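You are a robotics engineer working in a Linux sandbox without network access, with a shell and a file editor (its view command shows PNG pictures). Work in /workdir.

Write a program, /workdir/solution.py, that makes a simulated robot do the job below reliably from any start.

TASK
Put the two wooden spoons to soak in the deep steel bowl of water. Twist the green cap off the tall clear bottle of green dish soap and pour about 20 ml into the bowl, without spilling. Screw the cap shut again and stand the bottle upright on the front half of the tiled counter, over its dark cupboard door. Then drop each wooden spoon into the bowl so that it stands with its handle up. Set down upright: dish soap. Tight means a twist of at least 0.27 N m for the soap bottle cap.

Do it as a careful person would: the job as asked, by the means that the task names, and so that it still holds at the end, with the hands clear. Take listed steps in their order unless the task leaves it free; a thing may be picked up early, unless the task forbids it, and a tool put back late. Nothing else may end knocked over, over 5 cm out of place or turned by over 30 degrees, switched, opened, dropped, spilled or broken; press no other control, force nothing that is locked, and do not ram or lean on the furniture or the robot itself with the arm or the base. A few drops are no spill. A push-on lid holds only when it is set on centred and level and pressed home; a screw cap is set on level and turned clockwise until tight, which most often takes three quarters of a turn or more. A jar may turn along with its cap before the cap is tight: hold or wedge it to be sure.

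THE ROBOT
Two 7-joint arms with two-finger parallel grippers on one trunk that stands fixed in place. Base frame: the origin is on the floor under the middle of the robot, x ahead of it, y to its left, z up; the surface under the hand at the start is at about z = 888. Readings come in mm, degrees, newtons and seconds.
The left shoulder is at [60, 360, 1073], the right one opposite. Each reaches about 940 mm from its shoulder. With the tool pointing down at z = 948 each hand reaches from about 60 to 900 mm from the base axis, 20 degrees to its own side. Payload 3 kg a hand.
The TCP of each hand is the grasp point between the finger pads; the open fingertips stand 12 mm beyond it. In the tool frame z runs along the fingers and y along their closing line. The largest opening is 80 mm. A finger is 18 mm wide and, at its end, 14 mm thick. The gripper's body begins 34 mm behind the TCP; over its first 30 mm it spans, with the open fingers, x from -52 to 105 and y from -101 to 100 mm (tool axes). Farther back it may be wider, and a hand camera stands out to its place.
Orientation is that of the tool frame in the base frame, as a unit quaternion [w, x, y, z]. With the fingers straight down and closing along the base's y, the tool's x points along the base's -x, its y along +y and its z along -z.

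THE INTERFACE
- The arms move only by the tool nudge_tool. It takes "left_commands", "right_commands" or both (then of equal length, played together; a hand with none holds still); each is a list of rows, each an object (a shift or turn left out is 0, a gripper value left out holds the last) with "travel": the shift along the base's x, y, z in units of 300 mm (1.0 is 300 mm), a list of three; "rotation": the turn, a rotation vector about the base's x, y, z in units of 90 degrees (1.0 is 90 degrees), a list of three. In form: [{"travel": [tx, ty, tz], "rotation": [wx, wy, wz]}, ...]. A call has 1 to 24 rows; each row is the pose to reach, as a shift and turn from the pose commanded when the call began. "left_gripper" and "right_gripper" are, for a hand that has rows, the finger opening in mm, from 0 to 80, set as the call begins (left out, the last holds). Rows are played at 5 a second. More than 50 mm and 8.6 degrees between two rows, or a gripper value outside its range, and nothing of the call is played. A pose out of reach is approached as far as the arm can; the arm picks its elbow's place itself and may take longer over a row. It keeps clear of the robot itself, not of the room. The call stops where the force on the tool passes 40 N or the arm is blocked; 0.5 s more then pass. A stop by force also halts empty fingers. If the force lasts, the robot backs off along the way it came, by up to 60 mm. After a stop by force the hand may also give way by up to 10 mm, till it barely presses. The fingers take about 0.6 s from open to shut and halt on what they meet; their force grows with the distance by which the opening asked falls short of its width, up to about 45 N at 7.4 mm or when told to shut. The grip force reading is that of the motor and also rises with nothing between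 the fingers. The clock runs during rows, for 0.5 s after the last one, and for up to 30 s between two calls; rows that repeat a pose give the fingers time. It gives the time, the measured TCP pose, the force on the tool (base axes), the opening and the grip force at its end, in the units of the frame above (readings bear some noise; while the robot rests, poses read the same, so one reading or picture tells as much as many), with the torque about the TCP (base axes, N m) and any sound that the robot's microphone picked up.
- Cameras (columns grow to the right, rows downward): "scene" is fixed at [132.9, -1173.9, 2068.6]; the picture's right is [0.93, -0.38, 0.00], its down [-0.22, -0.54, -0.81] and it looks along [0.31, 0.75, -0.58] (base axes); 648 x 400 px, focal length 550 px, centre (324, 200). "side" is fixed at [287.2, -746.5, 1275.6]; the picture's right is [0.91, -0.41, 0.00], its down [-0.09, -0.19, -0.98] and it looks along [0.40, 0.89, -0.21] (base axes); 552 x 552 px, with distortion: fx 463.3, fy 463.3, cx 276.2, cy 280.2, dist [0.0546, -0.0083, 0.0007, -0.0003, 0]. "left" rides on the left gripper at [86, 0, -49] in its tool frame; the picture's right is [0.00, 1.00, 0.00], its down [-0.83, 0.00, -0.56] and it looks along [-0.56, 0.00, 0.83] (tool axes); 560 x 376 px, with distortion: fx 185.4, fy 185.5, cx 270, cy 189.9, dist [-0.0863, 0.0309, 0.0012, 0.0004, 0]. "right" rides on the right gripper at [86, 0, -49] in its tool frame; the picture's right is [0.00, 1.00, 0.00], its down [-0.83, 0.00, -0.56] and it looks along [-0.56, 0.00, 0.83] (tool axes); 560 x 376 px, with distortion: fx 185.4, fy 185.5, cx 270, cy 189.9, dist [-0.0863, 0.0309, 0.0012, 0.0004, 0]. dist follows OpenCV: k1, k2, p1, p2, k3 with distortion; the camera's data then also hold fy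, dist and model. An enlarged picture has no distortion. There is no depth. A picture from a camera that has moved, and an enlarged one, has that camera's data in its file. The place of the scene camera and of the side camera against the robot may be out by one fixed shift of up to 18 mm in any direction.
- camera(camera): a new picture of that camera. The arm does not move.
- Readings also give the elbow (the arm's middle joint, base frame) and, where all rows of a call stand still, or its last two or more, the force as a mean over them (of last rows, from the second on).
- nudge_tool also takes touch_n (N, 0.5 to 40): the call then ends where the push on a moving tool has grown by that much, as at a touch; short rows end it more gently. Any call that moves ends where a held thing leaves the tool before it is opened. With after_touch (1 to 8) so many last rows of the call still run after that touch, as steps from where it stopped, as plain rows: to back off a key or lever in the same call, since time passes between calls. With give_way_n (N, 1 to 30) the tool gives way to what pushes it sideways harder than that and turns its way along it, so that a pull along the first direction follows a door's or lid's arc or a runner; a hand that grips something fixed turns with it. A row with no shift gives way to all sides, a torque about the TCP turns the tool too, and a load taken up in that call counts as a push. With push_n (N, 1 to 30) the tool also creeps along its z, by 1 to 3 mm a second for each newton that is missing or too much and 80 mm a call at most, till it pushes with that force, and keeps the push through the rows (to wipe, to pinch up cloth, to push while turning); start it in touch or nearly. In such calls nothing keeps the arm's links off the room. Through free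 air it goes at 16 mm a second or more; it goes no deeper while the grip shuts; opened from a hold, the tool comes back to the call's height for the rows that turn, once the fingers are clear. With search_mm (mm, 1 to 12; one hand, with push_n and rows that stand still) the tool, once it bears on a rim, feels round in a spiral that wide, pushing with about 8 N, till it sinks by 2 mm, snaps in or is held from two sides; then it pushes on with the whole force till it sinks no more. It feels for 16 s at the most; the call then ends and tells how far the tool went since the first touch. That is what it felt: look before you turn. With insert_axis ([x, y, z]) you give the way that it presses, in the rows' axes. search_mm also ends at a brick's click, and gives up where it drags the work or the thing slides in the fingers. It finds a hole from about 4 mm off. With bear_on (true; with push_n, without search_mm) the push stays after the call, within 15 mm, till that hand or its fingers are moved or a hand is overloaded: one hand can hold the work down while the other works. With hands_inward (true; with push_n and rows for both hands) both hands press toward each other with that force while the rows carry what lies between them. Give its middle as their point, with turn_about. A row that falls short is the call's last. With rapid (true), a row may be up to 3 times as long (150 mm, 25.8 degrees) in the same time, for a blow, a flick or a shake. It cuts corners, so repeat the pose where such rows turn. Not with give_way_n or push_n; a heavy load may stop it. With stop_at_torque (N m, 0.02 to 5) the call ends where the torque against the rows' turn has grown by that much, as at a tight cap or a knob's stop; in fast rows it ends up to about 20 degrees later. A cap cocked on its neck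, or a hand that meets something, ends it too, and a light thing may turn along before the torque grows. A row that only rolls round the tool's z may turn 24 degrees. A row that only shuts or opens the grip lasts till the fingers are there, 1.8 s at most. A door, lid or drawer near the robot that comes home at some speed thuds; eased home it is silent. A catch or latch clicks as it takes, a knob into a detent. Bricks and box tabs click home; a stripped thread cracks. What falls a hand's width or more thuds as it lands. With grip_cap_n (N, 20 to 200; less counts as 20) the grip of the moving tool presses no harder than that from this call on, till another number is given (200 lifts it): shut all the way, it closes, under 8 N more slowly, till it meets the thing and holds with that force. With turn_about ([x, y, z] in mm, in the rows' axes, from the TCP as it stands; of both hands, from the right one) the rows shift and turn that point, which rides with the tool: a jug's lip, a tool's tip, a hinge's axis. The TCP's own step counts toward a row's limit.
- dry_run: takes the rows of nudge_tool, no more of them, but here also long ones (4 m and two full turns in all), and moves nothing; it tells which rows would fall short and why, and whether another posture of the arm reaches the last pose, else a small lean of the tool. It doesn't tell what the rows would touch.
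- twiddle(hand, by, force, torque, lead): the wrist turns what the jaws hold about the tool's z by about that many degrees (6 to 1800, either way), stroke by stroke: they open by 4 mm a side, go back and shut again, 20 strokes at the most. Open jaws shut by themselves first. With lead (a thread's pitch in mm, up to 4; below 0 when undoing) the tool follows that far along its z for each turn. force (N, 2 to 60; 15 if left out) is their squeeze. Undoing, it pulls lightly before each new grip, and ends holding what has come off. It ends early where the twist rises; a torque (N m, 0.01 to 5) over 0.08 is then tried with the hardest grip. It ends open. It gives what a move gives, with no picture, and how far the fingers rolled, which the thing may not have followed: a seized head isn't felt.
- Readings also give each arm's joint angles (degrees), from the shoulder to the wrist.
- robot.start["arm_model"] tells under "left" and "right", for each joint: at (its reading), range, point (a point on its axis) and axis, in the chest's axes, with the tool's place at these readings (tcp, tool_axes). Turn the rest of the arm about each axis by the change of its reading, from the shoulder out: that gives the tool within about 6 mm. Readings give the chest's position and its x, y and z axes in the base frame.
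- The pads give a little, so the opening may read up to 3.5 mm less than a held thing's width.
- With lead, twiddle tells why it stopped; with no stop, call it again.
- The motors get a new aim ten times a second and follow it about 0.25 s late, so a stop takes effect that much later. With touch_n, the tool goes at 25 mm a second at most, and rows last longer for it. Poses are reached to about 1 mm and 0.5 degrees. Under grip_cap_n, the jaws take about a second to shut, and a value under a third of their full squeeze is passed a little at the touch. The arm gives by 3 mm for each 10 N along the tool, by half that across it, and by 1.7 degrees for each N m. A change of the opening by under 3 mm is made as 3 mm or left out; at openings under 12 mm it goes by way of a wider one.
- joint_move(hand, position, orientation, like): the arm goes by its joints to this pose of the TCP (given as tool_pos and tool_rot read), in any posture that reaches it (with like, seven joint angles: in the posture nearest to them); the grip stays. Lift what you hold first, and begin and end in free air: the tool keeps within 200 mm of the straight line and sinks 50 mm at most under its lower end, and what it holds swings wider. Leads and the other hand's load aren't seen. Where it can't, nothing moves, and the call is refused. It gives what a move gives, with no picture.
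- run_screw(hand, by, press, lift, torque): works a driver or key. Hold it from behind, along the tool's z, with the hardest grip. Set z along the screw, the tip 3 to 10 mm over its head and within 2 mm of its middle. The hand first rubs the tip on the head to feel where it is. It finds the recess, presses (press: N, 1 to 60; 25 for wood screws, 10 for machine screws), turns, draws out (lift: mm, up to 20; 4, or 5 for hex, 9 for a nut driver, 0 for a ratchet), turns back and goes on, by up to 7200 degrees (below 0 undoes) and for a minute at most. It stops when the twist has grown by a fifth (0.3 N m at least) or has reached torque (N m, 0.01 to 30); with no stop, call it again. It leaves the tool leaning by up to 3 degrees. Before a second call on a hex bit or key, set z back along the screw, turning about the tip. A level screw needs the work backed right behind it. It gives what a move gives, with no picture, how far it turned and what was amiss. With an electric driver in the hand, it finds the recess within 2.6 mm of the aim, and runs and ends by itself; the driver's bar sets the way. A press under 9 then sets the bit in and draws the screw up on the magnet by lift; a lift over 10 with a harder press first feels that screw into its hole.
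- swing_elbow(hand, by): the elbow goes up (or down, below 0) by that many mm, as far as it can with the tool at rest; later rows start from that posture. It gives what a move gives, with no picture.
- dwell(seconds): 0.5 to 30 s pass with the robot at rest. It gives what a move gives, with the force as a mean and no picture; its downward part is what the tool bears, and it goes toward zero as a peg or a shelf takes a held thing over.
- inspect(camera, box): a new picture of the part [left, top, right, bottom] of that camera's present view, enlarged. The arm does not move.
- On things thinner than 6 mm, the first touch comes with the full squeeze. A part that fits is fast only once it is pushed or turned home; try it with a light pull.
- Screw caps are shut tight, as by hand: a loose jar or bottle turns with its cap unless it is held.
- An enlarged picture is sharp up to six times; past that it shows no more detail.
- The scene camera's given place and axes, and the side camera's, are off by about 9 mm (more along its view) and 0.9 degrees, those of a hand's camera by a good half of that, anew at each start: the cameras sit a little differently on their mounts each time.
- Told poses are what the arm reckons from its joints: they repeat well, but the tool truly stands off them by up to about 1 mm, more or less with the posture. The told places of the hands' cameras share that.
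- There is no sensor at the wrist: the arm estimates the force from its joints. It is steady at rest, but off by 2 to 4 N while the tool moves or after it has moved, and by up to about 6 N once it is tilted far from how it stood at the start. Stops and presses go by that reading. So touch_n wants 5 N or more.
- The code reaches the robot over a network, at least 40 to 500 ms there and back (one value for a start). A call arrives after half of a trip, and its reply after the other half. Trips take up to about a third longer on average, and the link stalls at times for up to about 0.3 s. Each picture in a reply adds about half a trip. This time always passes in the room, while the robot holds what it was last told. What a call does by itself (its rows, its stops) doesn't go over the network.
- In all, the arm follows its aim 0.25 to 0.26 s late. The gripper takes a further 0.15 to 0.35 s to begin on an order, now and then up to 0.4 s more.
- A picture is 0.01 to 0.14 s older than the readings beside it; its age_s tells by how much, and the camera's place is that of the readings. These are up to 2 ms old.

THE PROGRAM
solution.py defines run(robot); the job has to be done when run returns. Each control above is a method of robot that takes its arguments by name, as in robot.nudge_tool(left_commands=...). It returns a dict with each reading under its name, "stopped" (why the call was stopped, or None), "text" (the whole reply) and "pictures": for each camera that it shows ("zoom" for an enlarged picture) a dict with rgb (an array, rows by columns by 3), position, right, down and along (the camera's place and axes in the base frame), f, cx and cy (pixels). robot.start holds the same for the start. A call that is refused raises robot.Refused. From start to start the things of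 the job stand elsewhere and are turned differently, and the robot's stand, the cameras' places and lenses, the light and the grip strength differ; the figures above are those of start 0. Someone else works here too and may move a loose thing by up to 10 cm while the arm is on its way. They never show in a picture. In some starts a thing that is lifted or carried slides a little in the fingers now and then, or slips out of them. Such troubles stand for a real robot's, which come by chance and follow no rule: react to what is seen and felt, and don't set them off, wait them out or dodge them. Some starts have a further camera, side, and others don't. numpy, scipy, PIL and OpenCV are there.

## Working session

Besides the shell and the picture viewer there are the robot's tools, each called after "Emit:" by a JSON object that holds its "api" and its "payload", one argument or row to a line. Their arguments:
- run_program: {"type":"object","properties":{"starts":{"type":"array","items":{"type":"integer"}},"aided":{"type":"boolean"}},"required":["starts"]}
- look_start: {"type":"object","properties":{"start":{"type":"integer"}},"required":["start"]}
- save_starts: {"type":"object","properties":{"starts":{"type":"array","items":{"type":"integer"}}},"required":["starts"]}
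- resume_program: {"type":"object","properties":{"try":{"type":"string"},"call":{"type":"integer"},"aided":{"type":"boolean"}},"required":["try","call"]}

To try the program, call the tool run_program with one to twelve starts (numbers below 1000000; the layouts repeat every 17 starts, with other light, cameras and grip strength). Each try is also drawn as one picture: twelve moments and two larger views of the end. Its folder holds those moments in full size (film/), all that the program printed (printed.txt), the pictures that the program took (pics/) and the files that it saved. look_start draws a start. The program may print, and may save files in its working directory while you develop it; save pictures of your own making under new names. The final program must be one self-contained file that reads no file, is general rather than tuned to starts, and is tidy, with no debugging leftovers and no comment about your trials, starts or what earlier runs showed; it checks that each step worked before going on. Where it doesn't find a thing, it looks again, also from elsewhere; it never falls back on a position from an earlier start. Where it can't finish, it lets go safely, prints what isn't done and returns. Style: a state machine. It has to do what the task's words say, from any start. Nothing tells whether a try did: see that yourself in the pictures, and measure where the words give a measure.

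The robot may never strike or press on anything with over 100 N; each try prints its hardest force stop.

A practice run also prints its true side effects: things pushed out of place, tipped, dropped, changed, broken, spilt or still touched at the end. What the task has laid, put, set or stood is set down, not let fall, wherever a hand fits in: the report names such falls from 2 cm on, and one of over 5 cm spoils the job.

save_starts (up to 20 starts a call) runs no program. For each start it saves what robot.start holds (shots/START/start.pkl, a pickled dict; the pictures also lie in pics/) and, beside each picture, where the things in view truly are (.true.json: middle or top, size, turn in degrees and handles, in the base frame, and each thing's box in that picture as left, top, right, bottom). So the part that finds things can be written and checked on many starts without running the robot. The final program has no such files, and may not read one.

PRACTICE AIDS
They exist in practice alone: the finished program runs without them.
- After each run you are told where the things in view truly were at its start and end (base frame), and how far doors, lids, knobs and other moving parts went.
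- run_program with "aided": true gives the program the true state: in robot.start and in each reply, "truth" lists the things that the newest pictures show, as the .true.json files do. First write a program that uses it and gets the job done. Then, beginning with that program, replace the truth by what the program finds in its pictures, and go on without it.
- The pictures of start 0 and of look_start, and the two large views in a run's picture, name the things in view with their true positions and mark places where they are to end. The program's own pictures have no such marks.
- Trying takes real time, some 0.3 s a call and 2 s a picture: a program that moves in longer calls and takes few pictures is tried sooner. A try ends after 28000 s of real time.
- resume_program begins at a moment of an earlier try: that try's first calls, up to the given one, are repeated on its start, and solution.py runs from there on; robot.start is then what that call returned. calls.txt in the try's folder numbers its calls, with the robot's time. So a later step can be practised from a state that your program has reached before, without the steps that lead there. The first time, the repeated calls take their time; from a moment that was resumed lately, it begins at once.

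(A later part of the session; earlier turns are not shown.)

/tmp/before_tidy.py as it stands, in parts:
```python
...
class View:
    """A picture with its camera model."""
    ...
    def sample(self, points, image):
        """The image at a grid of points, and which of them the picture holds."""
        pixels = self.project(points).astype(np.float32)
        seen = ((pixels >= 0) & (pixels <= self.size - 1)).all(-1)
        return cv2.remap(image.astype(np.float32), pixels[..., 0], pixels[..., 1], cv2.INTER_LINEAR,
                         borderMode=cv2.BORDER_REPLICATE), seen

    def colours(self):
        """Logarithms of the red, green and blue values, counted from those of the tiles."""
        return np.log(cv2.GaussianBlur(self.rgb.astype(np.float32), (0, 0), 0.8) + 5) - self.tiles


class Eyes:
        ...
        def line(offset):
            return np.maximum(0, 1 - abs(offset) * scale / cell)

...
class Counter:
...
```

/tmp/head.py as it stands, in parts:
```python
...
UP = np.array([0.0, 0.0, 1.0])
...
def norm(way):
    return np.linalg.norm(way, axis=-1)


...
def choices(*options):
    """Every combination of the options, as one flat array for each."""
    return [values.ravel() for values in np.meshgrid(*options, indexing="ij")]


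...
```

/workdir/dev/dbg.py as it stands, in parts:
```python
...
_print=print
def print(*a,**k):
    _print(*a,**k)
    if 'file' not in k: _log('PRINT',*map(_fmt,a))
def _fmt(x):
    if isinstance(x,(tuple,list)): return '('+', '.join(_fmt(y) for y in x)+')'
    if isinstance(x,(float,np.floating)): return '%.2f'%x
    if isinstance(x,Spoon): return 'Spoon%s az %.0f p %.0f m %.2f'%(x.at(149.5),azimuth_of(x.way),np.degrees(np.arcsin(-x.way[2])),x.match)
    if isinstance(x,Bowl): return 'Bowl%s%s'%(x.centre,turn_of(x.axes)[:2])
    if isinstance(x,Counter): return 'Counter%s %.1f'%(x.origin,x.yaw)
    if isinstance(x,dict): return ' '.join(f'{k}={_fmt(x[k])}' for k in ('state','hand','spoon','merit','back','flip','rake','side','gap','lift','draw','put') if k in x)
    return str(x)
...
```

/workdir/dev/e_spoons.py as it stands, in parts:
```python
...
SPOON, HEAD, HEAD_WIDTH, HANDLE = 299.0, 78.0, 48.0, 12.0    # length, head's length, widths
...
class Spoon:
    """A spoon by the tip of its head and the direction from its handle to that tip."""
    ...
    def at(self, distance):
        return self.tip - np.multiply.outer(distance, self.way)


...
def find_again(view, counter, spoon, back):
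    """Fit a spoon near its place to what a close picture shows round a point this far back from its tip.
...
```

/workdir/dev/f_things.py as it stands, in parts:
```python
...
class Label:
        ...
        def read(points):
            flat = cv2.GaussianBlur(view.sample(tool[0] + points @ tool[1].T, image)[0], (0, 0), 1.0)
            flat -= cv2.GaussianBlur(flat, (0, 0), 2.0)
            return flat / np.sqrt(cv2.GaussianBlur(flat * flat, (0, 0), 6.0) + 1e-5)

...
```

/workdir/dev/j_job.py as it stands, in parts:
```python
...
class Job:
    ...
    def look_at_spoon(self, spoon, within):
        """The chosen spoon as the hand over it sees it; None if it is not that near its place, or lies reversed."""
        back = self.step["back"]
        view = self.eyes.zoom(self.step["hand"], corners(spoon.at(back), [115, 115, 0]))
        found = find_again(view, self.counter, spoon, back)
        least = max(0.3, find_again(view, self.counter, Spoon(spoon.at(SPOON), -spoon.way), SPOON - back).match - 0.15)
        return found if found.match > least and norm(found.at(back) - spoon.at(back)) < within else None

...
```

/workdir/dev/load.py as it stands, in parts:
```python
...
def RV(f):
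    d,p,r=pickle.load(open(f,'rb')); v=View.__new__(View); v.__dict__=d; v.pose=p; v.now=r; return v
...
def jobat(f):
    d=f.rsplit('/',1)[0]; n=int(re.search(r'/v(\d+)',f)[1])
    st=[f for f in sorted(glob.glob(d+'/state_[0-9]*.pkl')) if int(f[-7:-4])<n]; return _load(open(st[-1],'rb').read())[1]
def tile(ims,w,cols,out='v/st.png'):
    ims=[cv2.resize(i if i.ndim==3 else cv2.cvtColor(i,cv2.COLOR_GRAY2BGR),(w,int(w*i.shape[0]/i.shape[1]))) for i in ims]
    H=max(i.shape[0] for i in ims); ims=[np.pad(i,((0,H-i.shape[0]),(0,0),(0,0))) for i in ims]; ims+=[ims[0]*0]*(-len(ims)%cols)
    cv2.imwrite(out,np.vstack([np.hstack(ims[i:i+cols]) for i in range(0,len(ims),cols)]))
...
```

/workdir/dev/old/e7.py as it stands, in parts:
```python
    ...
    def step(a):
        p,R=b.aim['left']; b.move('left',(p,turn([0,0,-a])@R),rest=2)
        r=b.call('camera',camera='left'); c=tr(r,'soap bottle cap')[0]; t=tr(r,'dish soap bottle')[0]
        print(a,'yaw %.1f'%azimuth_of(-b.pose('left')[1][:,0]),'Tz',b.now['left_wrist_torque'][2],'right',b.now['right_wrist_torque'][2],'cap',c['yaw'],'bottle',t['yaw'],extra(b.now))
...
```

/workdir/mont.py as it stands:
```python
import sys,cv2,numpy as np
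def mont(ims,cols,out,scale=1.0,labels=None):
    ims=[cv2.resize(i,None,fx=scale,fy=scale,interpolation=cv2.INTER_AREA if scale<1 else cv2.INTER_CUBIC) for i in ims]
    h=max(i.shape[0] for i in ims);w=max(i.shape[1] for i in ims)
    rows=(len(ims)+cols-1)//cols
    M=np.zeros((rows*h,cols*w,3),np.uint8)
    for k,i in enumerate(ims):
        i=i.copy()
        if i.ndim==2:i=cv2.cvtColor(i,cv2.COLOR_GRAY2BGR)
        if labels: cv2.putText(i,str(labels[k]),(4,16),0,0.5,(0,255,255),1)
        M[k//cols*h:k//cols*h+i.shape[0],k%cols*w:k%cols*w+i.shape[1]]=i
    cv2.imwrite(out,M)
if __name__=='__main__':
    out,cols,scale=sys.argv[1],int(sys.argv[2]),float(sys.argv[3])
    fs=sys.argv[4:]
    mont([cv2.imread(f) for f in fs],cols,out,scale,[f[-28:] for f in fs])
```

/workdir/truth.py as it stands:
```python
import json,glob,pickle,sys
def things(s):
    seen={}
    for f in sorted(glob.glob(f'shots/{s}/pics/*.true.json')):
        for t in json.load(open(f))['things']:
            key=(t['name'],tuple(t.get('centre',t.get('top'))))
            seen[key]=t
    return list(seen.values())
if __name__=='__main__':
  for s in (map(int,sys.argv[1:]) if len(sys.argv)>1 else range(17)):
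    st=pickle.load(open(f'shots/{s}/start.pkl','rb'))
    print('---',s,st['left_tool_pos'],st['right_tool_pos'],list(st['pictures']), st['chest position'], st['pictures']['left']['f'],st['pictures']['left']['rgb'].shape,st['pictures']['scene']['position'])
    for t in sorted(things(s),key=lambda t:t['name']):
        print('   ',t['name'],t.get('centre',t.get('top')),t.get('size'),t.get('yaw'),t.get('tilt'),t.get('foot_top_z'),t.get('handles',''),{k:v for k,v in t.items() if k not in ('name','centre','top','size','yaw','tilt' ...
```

View /workdir/v/st.png

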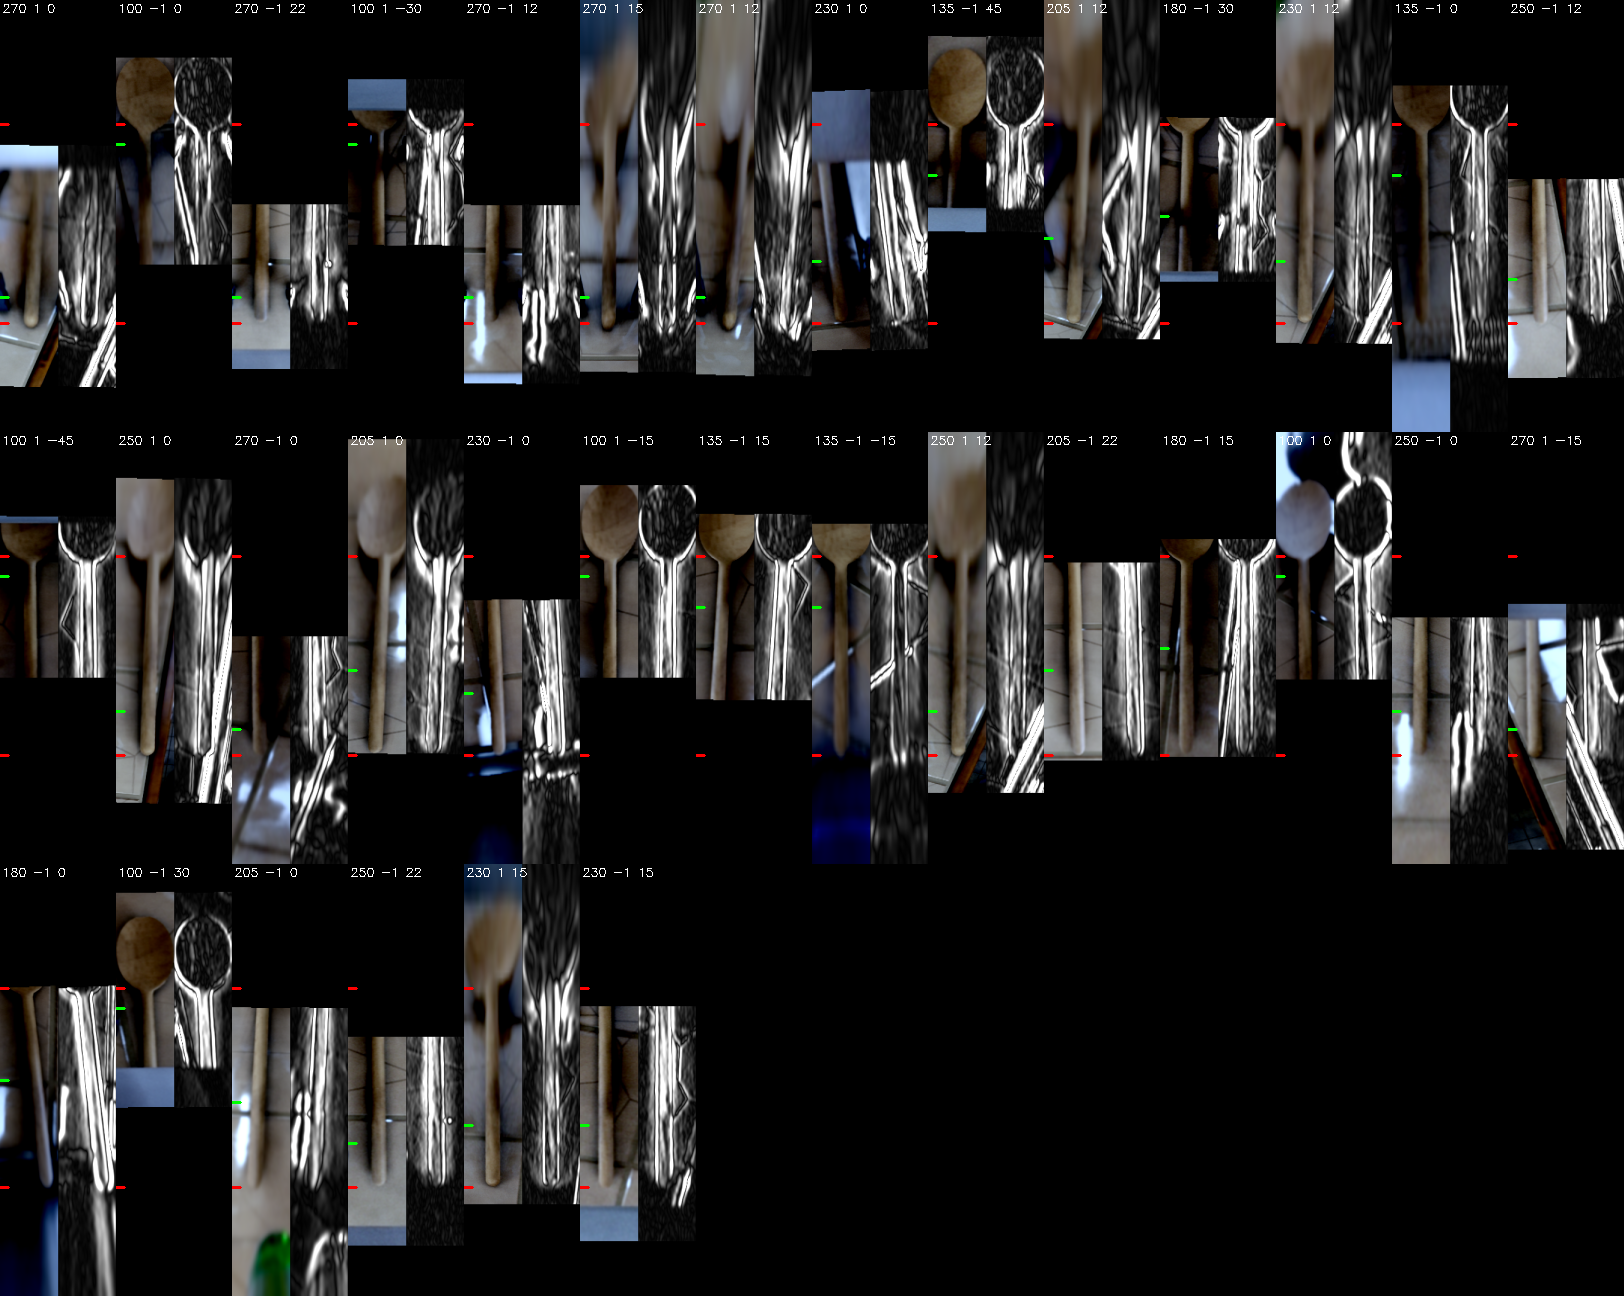

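```bash
cd /workdir && cat > dev/t22.py <<'E'
exec(open('dev/load.py').read())
D=pickle.load(open('/tmp/looks3.pkl','rb'))
al=np.arange(-120,420,1.0); ac=np.arange(-24,24.1,0.5)
def band(d,mode,sat,sat2=0.03):
    col=ndimage.gaussian_filter(d['col'].astype(np.float32),(2,1.0,0))[::3]
    dep=col[...,0]-col[...,2]; R=lambda a,k: np.roll(a,int(k*2),1)
    on=np.minimum(R(dep,2.5),R(dep,-2.5)); on2=(R(dep,2.5)+R(dep,-2.5)+dep)/3
    ridge=np.clip((on2-np.maximum(R(dep,9),R(dep,-9)))/sat,0,1)
    ridge2=(np.clip((on2-R(dep,9))/sat,-1,1)+np.clip((on2-R(dep,-9))/sat,-1,1)).clip(0,2)/2
    g=norm(np.gradient(col,axis=1))*2; g=ndimage.maximum_filter(g,(1,7))
    edge=np.clip(np.minimum(R(g,5.5),R(g,-5.5))/sat2,0,1)
    return dict(r=ridge,r2=ridge2,e=edge,re=(ridge+edge)/2,r2e=(ridge2+edge)/2,mx=np.maximum(ridge,edge),pr=np.sqrt(ridge2*edge))[mode]
S=np.arange(-120,121,3); A=al[::3]
IN=((A[None]+S[:,None]>HEAD+4)&(A[None]+S[:,None]<SPOON-2)).astype(np.float32)
def profile(d,mode,sat,sat2,lev,far,occ=0.36):
    b=band(d,mode,sat,sat2); sight=d['sight'][::3]
    vis=d['seen'][::3,30:67].all(1)&(sight[:,2]>-occ*sight[:,0])&(norm(sight)<far)
    c0,sl=choices(np.arange(-6,6.1,1),np.arange(-0.1,0.101,0.01))
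    idx=np.clip(np.round((c0[:,None]+sl[:,None]*(A-d['back']))*2+48),18,78).astype(int)
    lines=(b[np.arange(len(A)),idx]-lev)*vis
    return (lines@IN.T).max(0)*3, b, vis
def run(mode,sat,sat2,lev,far,ths=(1,2,3,5,8)):
    res={}
    for d in D:
        p=profile(d,mode,sat,sat2,lev,far)[0]; close=d['z']<960
        for off in (0,-90,-60,-35,35,60,90):
            if off and not 95<d['back']+off<275 : continue
            m=p.max()-p[abs(S-off)<=12].max()
            res.setdefault((close,abs(off)),[]).append((m,d['f'][5:30],d['back'],d['flip'],d['rake'],off,S[np.argmax(p)]))
    return res
if __name__=='__main__':
  for P in eval(sys.argv[1]):
    r=run(*P)
    for th in (2,5): _print(P,th,' '.join('%s%d %d/%d'%('c' if c else 'h',o,sum((x[0]>th)!=(o>0) for x in v),len(v)) for (c,o),v in sorted(r.items())),flush=True)
    if len(sys.argv)>2:
        th=float(sys.argv[2])
        for (c,o),v in sorted(r.items()): _print(c,o,*['\n   %.1f %s %d %d %d off %d best %d'%x for x in v if (x[0]>th)!=(o>0)][:14])
E
python3 dev/t22.py "[(m,0.06,0.02,0.4,300) for m in ('r','r2','e','re','r2e','mx','pr')]"
```

```text
('r', 0.06, 0.02, 0.4, 300) 2 h0 1/195 h35 3/269 h60 0/234 h90 0/195 c0 11/179 c35 21/247 c60 8/215 c90 2/179
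('r', 0.06, 0.02, 0.4, 300) 5 h0 0/195 h35 21/269 h60 1/234 h90 2/195 c0 8/179 c35 38/247 c60 22/215 c90 7/179
('r2', 0.06, 0.02, 0.4, 300) 2 h0 5/195 h35 15/269 h60 5/234 h90 2/195 c0 13/179 c35 32/247 c60 15/215 c90 5/179
('r2', 0.06, 0.02, 0.4, 300) 5 h0 1/195 h35 51/269 h60 12/234 h90 9/195 c0 6/179 c35 61/247 c60 31/215 c90 15/179
('e', 0.06, 0.02, 0.4, 300) 2 h0 116/195 h35 121/269 h60 102/234 h90 59/195 c0 104/179 c35 124/247 c60 109/215 c90 58/179
('e', 0.06, 0.02, 0.4, 300) 5 h0 99/195 h35 144/269 h60 133/234 h90 79/195 c0 98/179 c35 141/247 c60 137/215 c90 71/179
('re', 0.06, 0.02, 0.4, 300) 2 h0 51/195 h35 82/269 h60 51/234 h90 23/195 c0 48/179 c35 89/247 c60 69/215 c90 39/179
('re', 0.06, 0.02, 0.4, 300) 5 h0 21/195 h35 134/269 h60 71/234 h90 30/195 c0 21/179 c35 130/247 c60 89/215 c90 52/179
('r2e', 0.06, 0.02, 0.4, 300) 2 h0 61/195 h35 72/269 h60 54/234 h90 24/195 c0 67/179 c35 83/247 c60 72/215 c90 43/179
('r2e', 0.06, 0.02, 0.4, 300) 5 h0 37/195 h35 126/269 h60 75/234 h90 34/195 c0 36/179 c35 120/247 c60 87/215 c90 50/179
('mx', 0.06, 0.02, 0.4, 300) 2 h0 116/195 h35 121/269 h60 102/234 h90 59/195 c0 104/179 c35 124/247 c60 109/215 c90 58/179
('mx', 0.06, 0.02, 0.4, 300) 5 h0 99/195 h35 144/269 h60 133/234 h90 79/195 c0 98/179 c35 141/247 c60 136/215 c90 71/179
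('pr', 0.06, 0.02, 0.4, 300) 2 h0 22/195 h35 38/269 h60 23/234 h90 13/195 c0 23/179 c35 51/247 c60 34/215 c90 15/179
('pr', 0.06, 0.02, 0.4, 300) 5 h0 14/195 h35 69/269 h60 36/234 h90 19/195 c0 11/179 c35 85/247 c60 50/215 c90 28/179
```

```bash
cd /workdir && python3 dev/t22.py "[('r',s,0.02,l,f) for s in (0.03,0.045,0.06,0.09) for l in (0.2,0.3,0.4) for f in (220,300)]+[(m,0.06,s,0.4,300) for m in ('re','pr','mx') for s in (0.06,0.12)]" | awk 'NR%2==1'
```

```text
('r', 0.03, 0.02, 0.2, 220) 2 h0 34/195 h35 98/269 h60 74/234 h90 30/195 c0 46/179 c35 54/247 c60 38/215 c90 22/179
('r', 0.03, 0.02, 0.2, 300) 2 h0 30/195 h35 39/269 h60 25/234 h90 12/195 c0 37/179 c35 49/247 c60 36/215 c90 20/179
('r', 0.03, 0.02, 0.3, 220) 2 h0 17/195 h35 79/269 h60 60/234 h90 17/195 c0 33/179 c35 44/247 c60 30/215 c90 15/179
('r', 0.03, 0.02, 0.3, 300) 2 h0 20/195 h35 26/269 h60 19/234 h90 6/195 c0 28/179 c35 39/247 c60 26/215 c90 13/179
('r', 0.03, 0.02, 0.4, 220) 2 h0 3/195 h35 67/269 h60 40/234 h90 10/195 c0 21/179 c35 25/247 c60 17/215 c90 7/179
('r', 0.03, 0.02, 0.4, 300) 2 h0 8/195 h35 14/269 h60 13/234 h90 4/195 c0 18/179 c35 24/247 c60 16/215 c90 5/179
('r', 0.045, 0.02, 0.2, 220) 2 h0 20/195 h35 87/269 h60 62/234 h90 28/195 c0 30/179 c35 47/247 c60 32/215 c90 17/179
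('r', 0.045, 0.02, 0.2, 300) 2 h0 17/195 h35 33/269 h60 18/234 h90 9/195 c0 27/179 c35 42/247 c60 27/215 c90 14/179
('r', 0.045, 0.02, 0.3, 220) 2 h0 8/195 h35 70/269 h60 47/234 h90 14/195 c0 20/179 c35 32/247 c60 19/215 c90 7/179
('r', 0.045, 0.02, 0.3, 300) 2 h0 6/195 h35 14/269 h60 9/234 h90 1/195 c0 17/179 c35 26/247 c60 17/215 c90 5/179
('r', 0.045, 0.02, 0.4, 220) 2 h0 1/195 h35 56/269 h60 34/234 h90 6/195 c0 13/179 c35 22/247 c60 10/215 c90 2/179
('r', 0.045, 0.02, 0.4, 300) 2 h0 2/195 h35 6/269 h60 3/234 h90 0/195 c0 12/179 c35 21/247 c60 10/215 c90 2/179
('r', 0.06, 0.02, 0.2, 220) 2 h0 15/195 h35 81/269 h60 56/234 h90 23/195 c0 27/179 c35 40/247 c60 24/215 c90 12/179
('r', 0.06, 0.02, 0.2, 300) 2 h0 5/195 h35 25/269 h60 10/234 h90 4/195 c0 21/179 c35 36/247 c60 21/215 c90 9/179
('r', 0.06, 0.02, 0.3, 220) 2 h0 7/195 h35 61/269 h60 44/234 h90 14/195 c0 16/179 c35 31/247 c60 14/215 c90 5/179
('r', 0.06, 0.02, 0.3, 300) 2 h0 2/195 h35 7/269 h60 1/234 h90 0/195 c0 14/179 c35 26/247 c60 13/215 c90 4/179
('r', 0.06, 0.02, 0.4, 220) 2 h0 0/195 h35 51/269 h60 27/234 h90 5/195 c0 13/179 c35 21/247 c60 8/215 c90 2/179
('r', 0.06, 0.02, 0.4, 300) 2 h0 1/195 h35 3/269 h60 0/234 h90 0/195 c0 11/179 c35 21/247 c60 8/215 c90 2/179
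('r', 0.09, 0.02, 0.2, 220) 2 h0 14/195 h35 71/269 h60 49/234 h90 21/195 c0 20/179 c35 40/247 c60 23/215 c90 9/179
('r', 0.09, 0.02, 0.2, 300) 2 h0 3/195 h35 17/269 h60 3/234 h90 2/195 c0 17/179 c35 33/247 c60 19/215 c90 8/179
('r', 0.09, 0.02, 0.3, 220) 2 h0 5/195 h35 55/269 h60 37/234 h90 10/195 c0 17/179 c35 27/247 c60 16/215 c90 4/179
('r', 0.09, 0.02, 0.3, 300) 2 h0 2/195 h35 5/269 h60 1/234 h90 1/195 c0 17/179 c35 26/247 c60 15/215 c90 3/179
('r', 0.09, 0.02, 0.4, 220) 2 h0 2/195 h35 46/269 h60 22/234 h90 4/195 c0 17/179 c35 15/247 c60 13/215 c90 3/179
('r', 0.09, 0.02, 0.4, 300) 2 h0 2/195 h35 7/269 h60 0/234 h90 2/195 c0 17/179 c35 16/247 c60 12/215 c90 2/179
('re', 0.06, 0.06, 0.4, 300) 2 h0 7/195 h35 20/269 h60 9/234 h90 1/195 c0 14/179 c35 33/247 c60 18/215 c90 9/179
('re', 0.06, 0.12, 0.4, 300) 2 h0 6/195 h35 9/269 h60 5/234 h90 0/195 c0 8/179 c35 20/247 c60 11/215 c90 2/179
('pr', 0.06, 0.06, 0.4, 300) 2 h0 3/195 h35 18/269 h60 2/234 h90 0/195 c0 11/179 c35 26/247 c60 16/215 c90 4/179
('pr', 0.06, 0.12, 0.4, 300) 2 h0 3/195 h35 3/269 h60 0/234 h90 0/195 c0 10/179 c35 18/247 c60 12/215 c90 2/179
('mx', 0.06, 0.06, 0.4, 300) 2 h0 62/195 h35 52/269 h60 54/234 h90 26/195 c0 67/179 c35 76/247 c60 70/215 c90 36/179
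('mx', 0.06, 0.12, 0.4, 300) 2 h0 20/195 h35 19/269 h60 19/234 h90 4/195 c0 22/179 c35 43/247 c60 33/215 c90 16/179
```

```bash
cd /workdir && python3 dev/t22.py "[('r',0.06,0.02,0.4,300)]" 2; cat > dev/t23.py <<'E'
__name__='x'; exec(open('dev/t22.py').read())
P=('r',0.06,0.02,0.4,300); r=run(*P); bad=sorted({x[1] for (c,o),v in r.items() for x in v if c and o in(0,60,90) and (x[0]>2)!=(o>0)})
ims=[]
for d in D:
    if d['f'][5:30] not in bad: continue
    p,b,vis=profile(d,*P); col=d['col'].astype(np.float32); dep=col[...,0]-col[...,2]
    g=lambda a: np.repeat(np.clip(a,0,255).astype(np.uint8)[...,None],3,2)
    im=np.hstack([(np.clip(128+col[...,::-1]*120,0,255)*d['seen'][...,None]).astype(np.uint8),g((100+dep*400)*d['seen']),g(np.repeat(b*vis[:,None],3,0)*255)])[60:]
    im=cv2.resize(im,None,fx=0.5,fy=0.9,interpolation=cv2.INTER_AREA)
    for s in (d['back'],78,299): y=int((s+60)*0.9); cv2.line(im,(0,y),(8,y),(0,255,0) if s==d['back'] else (0,0,255),2)
    cv2.putText(im,'%d %d %d b%d'%(d['back'],d['flip'],d['rake'],S[p.argmax()]),(2,12),0,0.4,(255,255,255)); ims.append(im)
tile(ims,ims[0].shape[1],10)
E
python3 dev/t23.py
```

```text
('r', 0.06, 0.02, 0.4, 300) 2 h0 1/195 h35 3/269 h60 0/234 h90 0/195 c0 11/179 c35 21/247 c60 8/215 c90 2/179
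('r', 0.06, 0.02, 0.4, 300) 5 h0 0/195 h35 21/269 h60 1/234 h90 2/195 c0 8/179 c35 38/247 c60 22/215 c90 7/179
False 0 
   2.4 030_start7/v119_r_look_at 250 1 0 off 0 best -36
False 35 
   0.0 030_start7/v119_r_look_at 250 1 0 off -35 best -36 
   2.0 032_start1023/v170_r_look 205 1 0 off -35 best -3 
   1.8 047_start52009/v200_r_loo 205 -1 0 off -35 best -9
False 60
False 90
True 0 
   2.4 032_start1026/v185_r_look 205 1 0 off 0 best -33 
   20.5 034_start1033/v154_l_look 100 -1 0 off 0 best -66 
   6.0 034_start1033/v207_l_look 100 1 0 off 0 best -27 
   10.2 034_start1035/v122_r_look 250 -1 12 off 0 best 93 
   7.2 034_start2040/v185_l_look 270 -1 0 off 0 best -51 
   2.4 046_start52005/v150_l_loo 100 1 -30 off 0 best -18 
   21.5 047_start1033/v143_l_look 100 -1 0 off 0 best -69 
   15.6 047_start31014/v191_r_loo 205 -1 0 off 0 best 51 
   15.6 047_start31014/v195_r_loo 205 -1 0 off 0 best 54 
   3.8 047_start31014/v221_r_loo 205 -1 0 off 0 best 39 
   14.6 047_start52009/v202_r_loo 205 -1 0 off 0 best 51
True 35 
   1.9 027_start3/v057_r_look_at 270 -1 22 off -35 best 3 
   0.6 027_start3/v117_r_look_at 270 1 15 off -35 best -12 
   2.0 027_start3/v158_r_look_at 270 1 12 off -35 best -15 
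   0.1 027_start4/v080_r_look_at 270 -1 22 off -35 best 0 
   0.0 030_start5/v169_l_look_at 135 -1 45 off -35 best -42 
   0.4 030_start7/v121_r_look_at 250 1 0 off -35 best 15 
   1.7 032_start1020/v158_l_look 230 -1 0 off -35 best -9 
   0.0 032_start1026/v185_r_look 205 1 0 off -35 best -33 
   0.1 032_start1028/v205_r_look 135 -1 -15 off -35 best -21 
   0.0 033_start1025/v043_r_look 205 -1 22 off 35 best -3 
   0.0 034_start1035/v168_l_look 180 -1 0 off 35 best 39 
   0.0 034_start1035/v192_r_look 205 -1 22 off 35 best -6 
   0.6 034_start2040/v185_l_look 270 -1 0 off -35 best -51 
   0.7 034_start2043/v122_r_look 270 -1 12 off -35 best -15
True 60 
   1.9 027_start3/v057_r_look_at 270 -1 22 off -60 best 3 
   0.1 027_start4/v080_r_look_at 270 -1 22 off -60 best 0 
   0.7 033_start1025/v043_r_look 205 -1 22 off 60 best -3 
   0.0 034_start2040/v185_l_look 270 -1 0 off -60 best -51 
   0.0 047_start31014/v191_r_loo 205 -1 0 off 60 best 51 
   0.0 047_start31014/v195_r_loo 205 -1 0 off 60 best 54 
   1.5 047_start31014/v225_r_loo 205 -1 0 off 60 best -3 
   0.0 047_start52009/v202_r_loo 205 -1 0 off 60 best 51
True 90 
   1.9 027_start3/v057_r_look_at 270 -1 22 off -90 best 3 
   0.1 027_start4/v080_r_look_at 270 -1 22 off -90 best 0
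```

View /workdir/v/st.png

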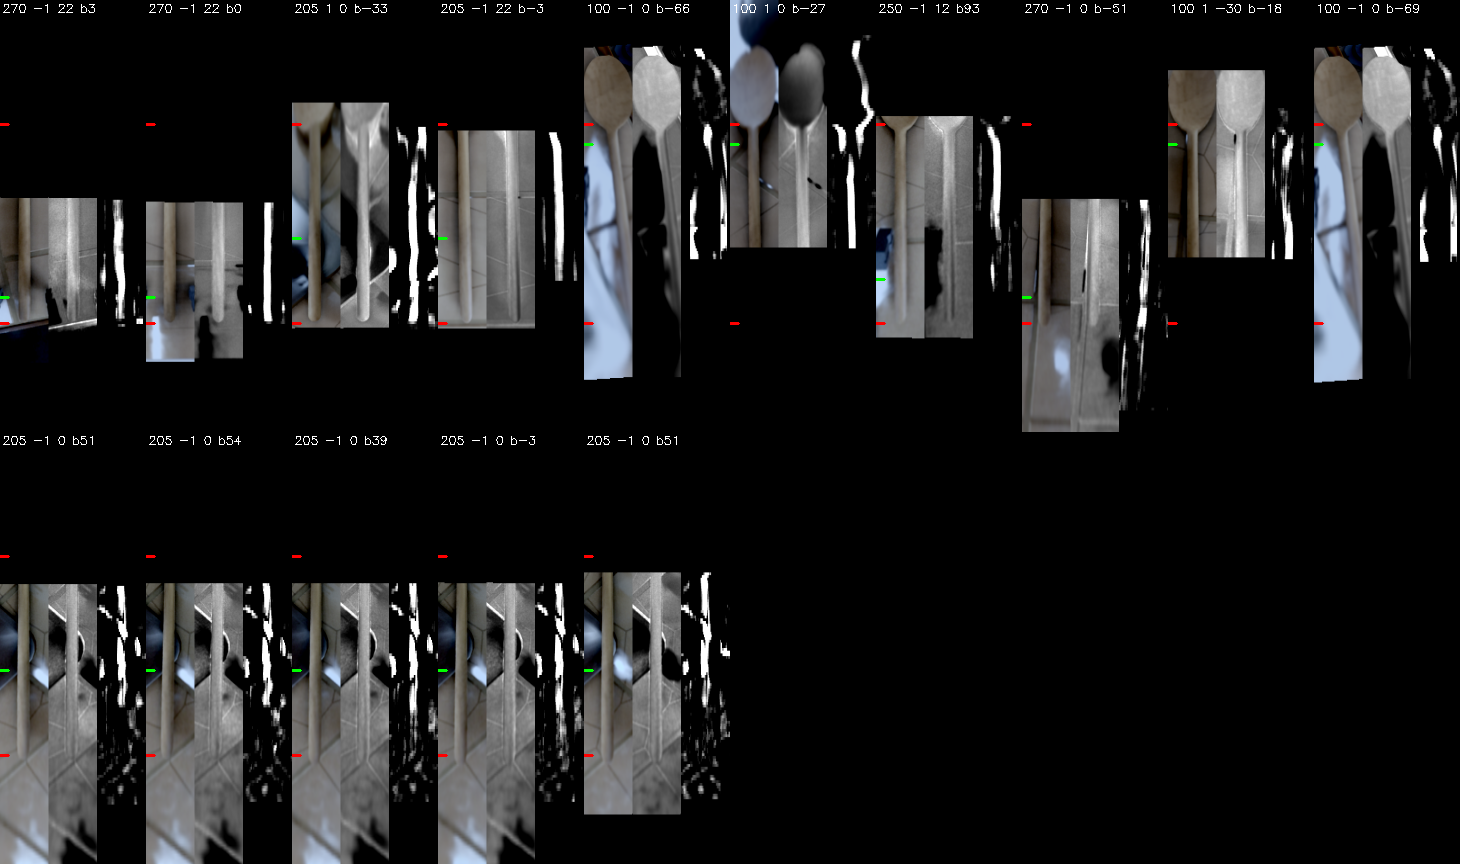

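```bash
cd /workdir && cat > dev/t24.py <<'E'
__name__='x'; exec(open('dev/t22.py').read())
# where the gripper's body begins to hide the strip
rs=[]
for d in D:
    col=d['col'].astype(np.float32); dep=(col[:,:,0]-col[:,:,2]).mean(1); s=d['sight']; ratio=s[:,2]/np.maximum(-s[:,0],1e-3); ok=d['seen'].all(1)
    if d['z']<960 and (ok&(ratio<0.22)).any():
        hid=ok&(col[:,:,0].std(1)<0.04)&(dep<-0.15)&(ratio<0.6)
        if hid.sum()>8: rs.append(ratio[hid].max())
_print('edge of body',np.percentile(rs,[10,50,90,100]).tolist(),len(rs))
for P in [('r',0.06,0.02,0.4,300,o) for o in (0.36,0.32,0.29)]+[('pr',0.06,0.12,0.4,300,0.32),('re',0.06,0.12,0.4,300,0.32),('r',0.06,0.12,0.45,350,0.32)]:
    res={}
    for d in D:
        p=profile(d,*P)[0]; close=d['z']<960
        for off in (0,-90,-60,-40,40,60,90):
            if off and not 95<d['back']+off<275 : continue
            res.setdefault((close,abs(off)),[]).append(p[abs(S-off)<=12].max()-p[abs(S-off)>=30].max())
    for c,ths in ((False,(-2,-3,-4)),(True,(0.5,1.5,3))):
        for th in ths: _print(P,'c' if c else 'h',th,' '.join('%d: %d/%d'%(o,sum((np.array(v)<th)!=(o>0)),len(v)) for (cc,o),v in sorted(res.items()) if cc==c))
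E
python3 dev/t24.py
```

```text
edge of body [0.21145907342433928, 0.24261574447155, 0.2848981559276581, 0.3317502439022064] 23
('r', 0.06, 0.02, 0.4, 300, 0.36) h -2 0: 1/195 40: 1/262 60: 0/234 90: 0/195
('r', 0.06, 0.02, 0.4, 300, 0.36) h -3 0: 0/195 40: 2/262 60: 0/234 90: 1/195
('r', 0.06, 0.02, 0.4, 300, 0.36) h -4 0: 0/195 40: 3/262 60: 1/234 90: 1/195
('r', 0.06, 0.02, 0.4, 300, 0.36) c 0.5 0: 19/179 40: 8/240 60: 4/215 90: 0/179
('r', 0.06, 0.02, 0.4, 300, 0.36) c 1.5 0: 22/179 40: 7/240 60: 4/215 90: 0/179
('r', 0.06, 0.02, 0.4, 300, 0.36) c 3 0: 30/179 40: 6/240 60: 4/215 90: 0/179
('r', 0.06, 0.02, 0.4, 300, 0.32) h -2 0: 1/195 40: 1/262 60: 0/234 90: 0/195
('r', 0.06, 0.02, 0.4, 300, 0.32) h -3 0: 0/195 40: 2/262 60: 0/234 90: 1/195
('r', 0.06, 0.02, 0.4, 300, 0.32) h -4 0: 0/195 40: 3/262 60: 1/234 90: 1/195
('r', 0.06, 0.02, 0.4, 300, 0.32) c 0.5 0: 19/179 40: 9/240 60: 4/215 90: 0/179
('r', 0.06, 0.02, 0.4, 300, 0.32) c 1.5 0: 20/179 40: 7/240 60: 4/215 90: 0/179
('r', 0.06, 0.02, 0.4, 300, 0.32) c 3 0: 29/179 40: 6/240 60: 4/215 90: 0/179
('r', 0.06, 0.02, 0.4, 300, 0.29) h -2 0: 1/195 40: 1/262 60: 0/234 90: 0/195
('r', 0.06, 0.02, 0.4, 300, 0.29) h -3 0: 0/195 40: 2/262 60: 0/234 90: 1/195
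('r', 0.06, 0.02, 0.4, 300, 0.29) h -4 0: 0/195 40: 3/262 60: 1/234 90: 1/195
('r', 0.06, 0.02, 0.4, 300, 0.29) c 0.5 0: 22/179 40: 12/240 60: 4/215 90: 0/179
('r', 0.06, 0.02, 0.4, 300, 0.29) c 1.5 0: 24/179 40: 9/240 60: 4/215 90: 0/179
('r', 0.06, 0.02, 0.4, 300, 0.29) c 3 0: 30/179 40: 7/240 60: 4/215 90: 0/179
('pr', 0.06, 0.12, 0.4, 300, 0.32) h -2 0: 2/195 40: 1/262 60: 0/234 90: 0/195
('pr', 0.06, 0.12, 0.4, 300, 0.32) h -3 0: 0/195 40: 4/262 60: 0/234 90: 0/195
('pr', 0.06, 0.12, 0.4, 300, 0.32) h -4 0: 0/195 40: 5/262 60: 1/234 90: 0/195
('pr', 0.06, 0.12, 0.4, 300, 0.32) c 0.5 0: 14/179 40: 7/240 60: 5/215 90: 0/179
('pr', 0.06, 0.12, 0.4, 300, 0.32) c 1.5 0: 19/179 40: 7/240 60: 3/215 90: 0/179
('pr', 0.06, 0.12, 0.4, 300, 0.32) c 3 0: 25/179 40: 5/240 60: 3/215 90: 0/179
('re', 0.06, 0.12, 0.4, 300, 0.32) h -2 0: 5/195 40: 8/262 60: 5/234 90: 0/195
('re', 0.06, 0.12, 0.4, 300, 0.32) h -3 0: 3/195 40: 12/262 60: 5/234 90: 0/195
('re', 0.06, 0.12, 0.4, 300, 0.32) h -4 0: 3/195 40: 12/262 60: 6/234 90: 0/195
('re', 0.06, 0.12, 0.4, 300, 0.32) c 0.5 0: 13/179 40: 8/240 60: 6/215 90: 0/179
('re', 0.06, 0.12, 0.4, 300, 0.32) c 1.5 0: 16/179 40: 6/240 60: 4/215 90: 0/179
('re', 0.06, 0.12, 0.4, 300, 0.32) c 3 0: 27/179 40: 3/240 60: 3/215 90: 0/179
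('r', 0.06, 0.12, 0.45, 350, 0.32) h -2 0: 0/195 40: 1/262 60: 0/234 90: 0/195
('r', 0.06, 0.12, 0.45, 350, 0.32) h -3 0: 0/195 40: 1/262 60: 0/234 90: 0/195
('r', 0.06, 0.12, 0.45, 350, 0.32) h -4 0: 0/195 40: 2/262 60: 0/234 90: 0/195
('r', 0.06, 0.12, 0.45, 350, 0.32) c 0.5 0: 20/179 40: 10/240 60: 4/215 90: 0/179
('r', 0.06, 0.12, 0.45, 350, 0.32) c 1.5 0: 21/179 40: 9/240 60: 4/215 90: 0/179
('r', 0.06, 0.12, 0.45, 350, 0.32) c 3 0: 28/179 40: 7/240 60: 4/215 90: 0/179
```

```bash
cd /workdir && cat > /tmp/mv.py <<'E'
import glob,re,ast,numpy as np
for f in sorted(glob.glob('runs/0[345]*/log.txt')):
    L=open(f).read().split('\n'); pos=[]; state=''; prev=''; prev2=''
    for l in L:
        if l.startswith('====='): state=l.split()[1]
        if re.match(r'\d+ t\d+',l): prev2=prev; prev=re.sub(r' +',' ',l.split(' F ')[0])+' w'+l.split(' w ')[1].split()[0]
        if l.startswith('   truth'):
            for m in re.finditer(r"\('spoon', \((\[[^]]*\]), (-?\d+), (-?\d+)\)\)",l):
                p=np.array(ast.literal_eval(m[1]))
                if len(pos)<2 and all(np.linalg.norm(p-q)>30 for q in pos): pos.append(p); continue
                i=np.argmin([np.linalg.norm(p-q) for q in pos]); d=np.linalg.norm(p-pos[i])
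                if 15<d<130 and abs(p[2]-896)<4 and abs(pos[i][2]-896)<4 and float(prev.split(' w')[1])>20: print(f[5:-8],state,round(d),pos[i],p,m[2],'|',prev2[-42:],'|',prev[-62:])
                pos[i]=p
E
python3 /tmp/mv.py | cut -c1-230
```

```text
030_start5 shift_spoon 52 [911  64 896] [883 108 896] -10 | .0} [ 839.6 81.6 1013.3 167.8 -15.2] w45.2 | 148 t318 nudge l [832. 84.7 928. 167.8 -15. ] w45.2
030_start7 soak_spoon 59 [ 536 -174  896] [ 501 -222  896] 90 | 0} [ 537. -297.7 1013.9 -90.9 -21.8] w44.6 | 171 t337 nudge r [ 535.6 -288.9 928.8 -90.9 -21.8] w44.6
032_start1022 shift_spoon 66 [907  56 896] [864 106 896] 175 | .0} [ 860.8 57.7 1013.7 174.8 -30. ] w44.9 | 144 t279 nudge l [861.4 58.4 929.6 174.9 -30.1] w44.9
032_start1029 soak_spoon 84 [548 -85 896] [ 558 -168  896] -88 | 5.0} [ 549.6 35.5 1013.5 90.8 -11.8] w44.5 | 142 t269 nudge r [546. 35.9 928.2 91.3 -12. ] w44.5
034_start1024 shift_spoon 55 [919 122 896] [899 173 896] -5 | 0} [ 839.1 128.3 1012.2 175.7 -14.7] w45.0 | 200 t425 nudge l [840.2 132.7 929.8 174.7 -15.2] w45.0
034_start1035 soak_spoon 71 [572 -19 896] [597 -85 896] 94 | 0} [ 578.3 -119.9 1013. -86.8 -12.2] w44.6 | 121 t246 nudge r [ 579. -120.4 928.1 -85.7 -12.3] w44.6
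034_start2041 soak_spoon 57 [ 544 -145  896] [ 531 -201  896] 74 | 5.0} [ 516.2 -242.5 1011.6 73.6 0.2] w44.7 | 135 t269 nudge r [ 514.8 -242. 926.5 73.6 0.2] w44.7
047_start1036 soak_spoon 74 [547 -33 896] [ 539 -107  896] -110 |  45.0} [ 593. 84. 1013.3 68.8 -12. ] w44.6 | 153 t274 nudge r5 [590. 78.3 927.8 68.8 -12. ] w44.6
049_start140000 soak_spoon 71 [601 -61 896] [ 588 -131  896] 70 | .0} [ 582.3 -113.8 1012.4 68.6 12. ] w44.9 | 166 t324 nudge r5 [ 583.2 -112.4 928.7 68.1 12. ] w44.9
```

```bash
cd /workdir && cat >> dev/e_spoons.py <<'E'


def lengthwise_lead(view, spoon, back):
    """By how many mm the band of the handle, from neck to end, fits the spoon better than one slid along its length."""
    along, slides = np.arange(-120, SPOON + 120, 1.5), np.arange(-120, 121, 3)
    aside, skew = choices(np.arange(-6, 7), np.linspace(-0.1, 0.1, 21))
    across, (red, _, blue) = np.cross(UP, spoon.way), np.moveaxis(view.colours(), -1, 0)
    lines = spoon.at(along) + np.multiply.outer(aside[:, None] + np.outer(skew, along - back), across)
    depths, seen = zip(*(view.sample(lines + offset * across, red - blue) for offset in (-9, -2.5, 0, 2.5, 9)))
    left, *on, right = ndimage.gaussian_filter1d(depths, 1.3)
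    band = np.clip((np.mean(on, 0) - np.maximum(left, right)) / 0.06, 0, 1)
    sight = (lines - view.eye) @ view.axes.T
    seen = np.all(seen, 0) & (norm(sight) < 350) & (sight[..., 1] < 0.79 * sight[..., 2])    # lower is the gripper
    handles = abs(along + slides[:, None] - (HEAD + SPOON) / 2) < (SPOON - HEAD) / 2 - 3
    fits = 1.5 * (((band - 0.45) * seen) @ handles.T).max(0)
    return fits[abs(slides) <= 12].max() - fits[abs(slides) >= 30].max()
E
cat > dev/t25.py <<'E'
exec(open('dev/load.py').read())
D=pickle.load(open('/tmp/looks3.pkl','rb')); res={}
for d in D:
    v=RV(d['f']); close=d['z']<960
    for off in (0,-90,-60,-40,40,60,90):
        if off and not 95<d['back']+off<275 : continue
        res.setdefault((close,abs(off)),[]).append(lengthwise_lead(v,Spoon(d['tip']+off*d['way'],d['way']),d['back']+off))
for c,ths in ((False,(-2,-3,-4)),(True,(0.5,1.5,3))):
    for th in ths: _print('c' if c else 'h',th,' '.join('%d: %d/%d'%(o,sum((np.array(v)<th)!=(o>0)),len(v)) for (cc,o),v in sorted(res.items()) if cc==c))
_print('hover lowest',np.sort(res[False,0])[:8])
for d in pickle.load(open('/tmp/looks2.pkl','rb')):
    if d['state']=='nudge_spoon':
        v=RV(d['f']); f=find_again(v,Counter(*d['counter']),Spoon(d['tip'],d['way']),d['back']); _print('%d:%.0f'%(d['z'],lengthwise_lead(v,f,d['back'])),end=' ')
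def pic(f):
    p=json.load(open(f[:-4]+'.json')); p['rgb']=cv2.imread(f)[...,::-1]; return p
ref=[RV(f) for f in sorted(glob.glob('runs/052_start370008/v17*look_at_spoon.pkl'))]; j=jobat(sorted(glob.glob('runs/052_start370008/v17*look_at_spoon.pkl'))[0])
for n,r,m in zip(('209','211'),ref,('208','210')):
    p=pic(f'runs/051_start370008/pics/{n}_zoom.png'); q=pic(f'runs/052_start370008/pics/{m}_zoom.png'); v=View(p,r.eye-np.array(q['position']),r.tiles)
    for name,view in (('failed',v),('rerun',r)):
        f=find_again(view,j.counter,j.step['spoon'],180); _print('\n',name,n,_fmt(f),lengthwise_lead(view,f,180),end='')
E
time python3 dev/t25.py
```

```text
h -2 0: 0/195 40: 1/262 60: 0/234 90: 0/195
h -3 0: 0/195 40: 1/262 60: 0/234 90: 0/195
h -4 0: 0/195 40: 1/262 60: 0/234 90: 0/195
c 0.5 0: 19/179 40: 9/240 60: 4/215 90: 0/179
c 1.5 0: 21/179 40: 9/240 60: 3/215 90: 0/179
c 3 0: 25/179 40: 7/240 60: 3/215 90: 0/179
hover lowest [-1.   3.3  5.7  6.   6.1  6.1  6.6  6.8]
1015:5 904:8 1015:2 904:1 1014:4 904:7 1014:1 905:5 1014:6 905:-33 1014:6 930:-20 1015:3 929:-17 1015:1 930:-15 1015:18 930:-9 1015:15 930:-24 1015:27 929:-14 1014:20 930:-33 1014:13 929:-21 1015:11 930:5 
 failed 209 Spoon[832.8 126.4 894. ] az 0 p -0 m 0.61 8.772163
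 rerun 209 Spoon[833.  126.8 894. ] az 0 p -0 m 0.61 4.3216553
 failed 211 Spoon[833.  131.2 894. ] az 1 p -0 m 0.50 -12.695656
 rerun 211 Spoon[833.  126.8 894. ] az 1 p -0 m 0.59 9.449989
real	3m23.569s
user	5m16.382s
sys	0m49.793s
```

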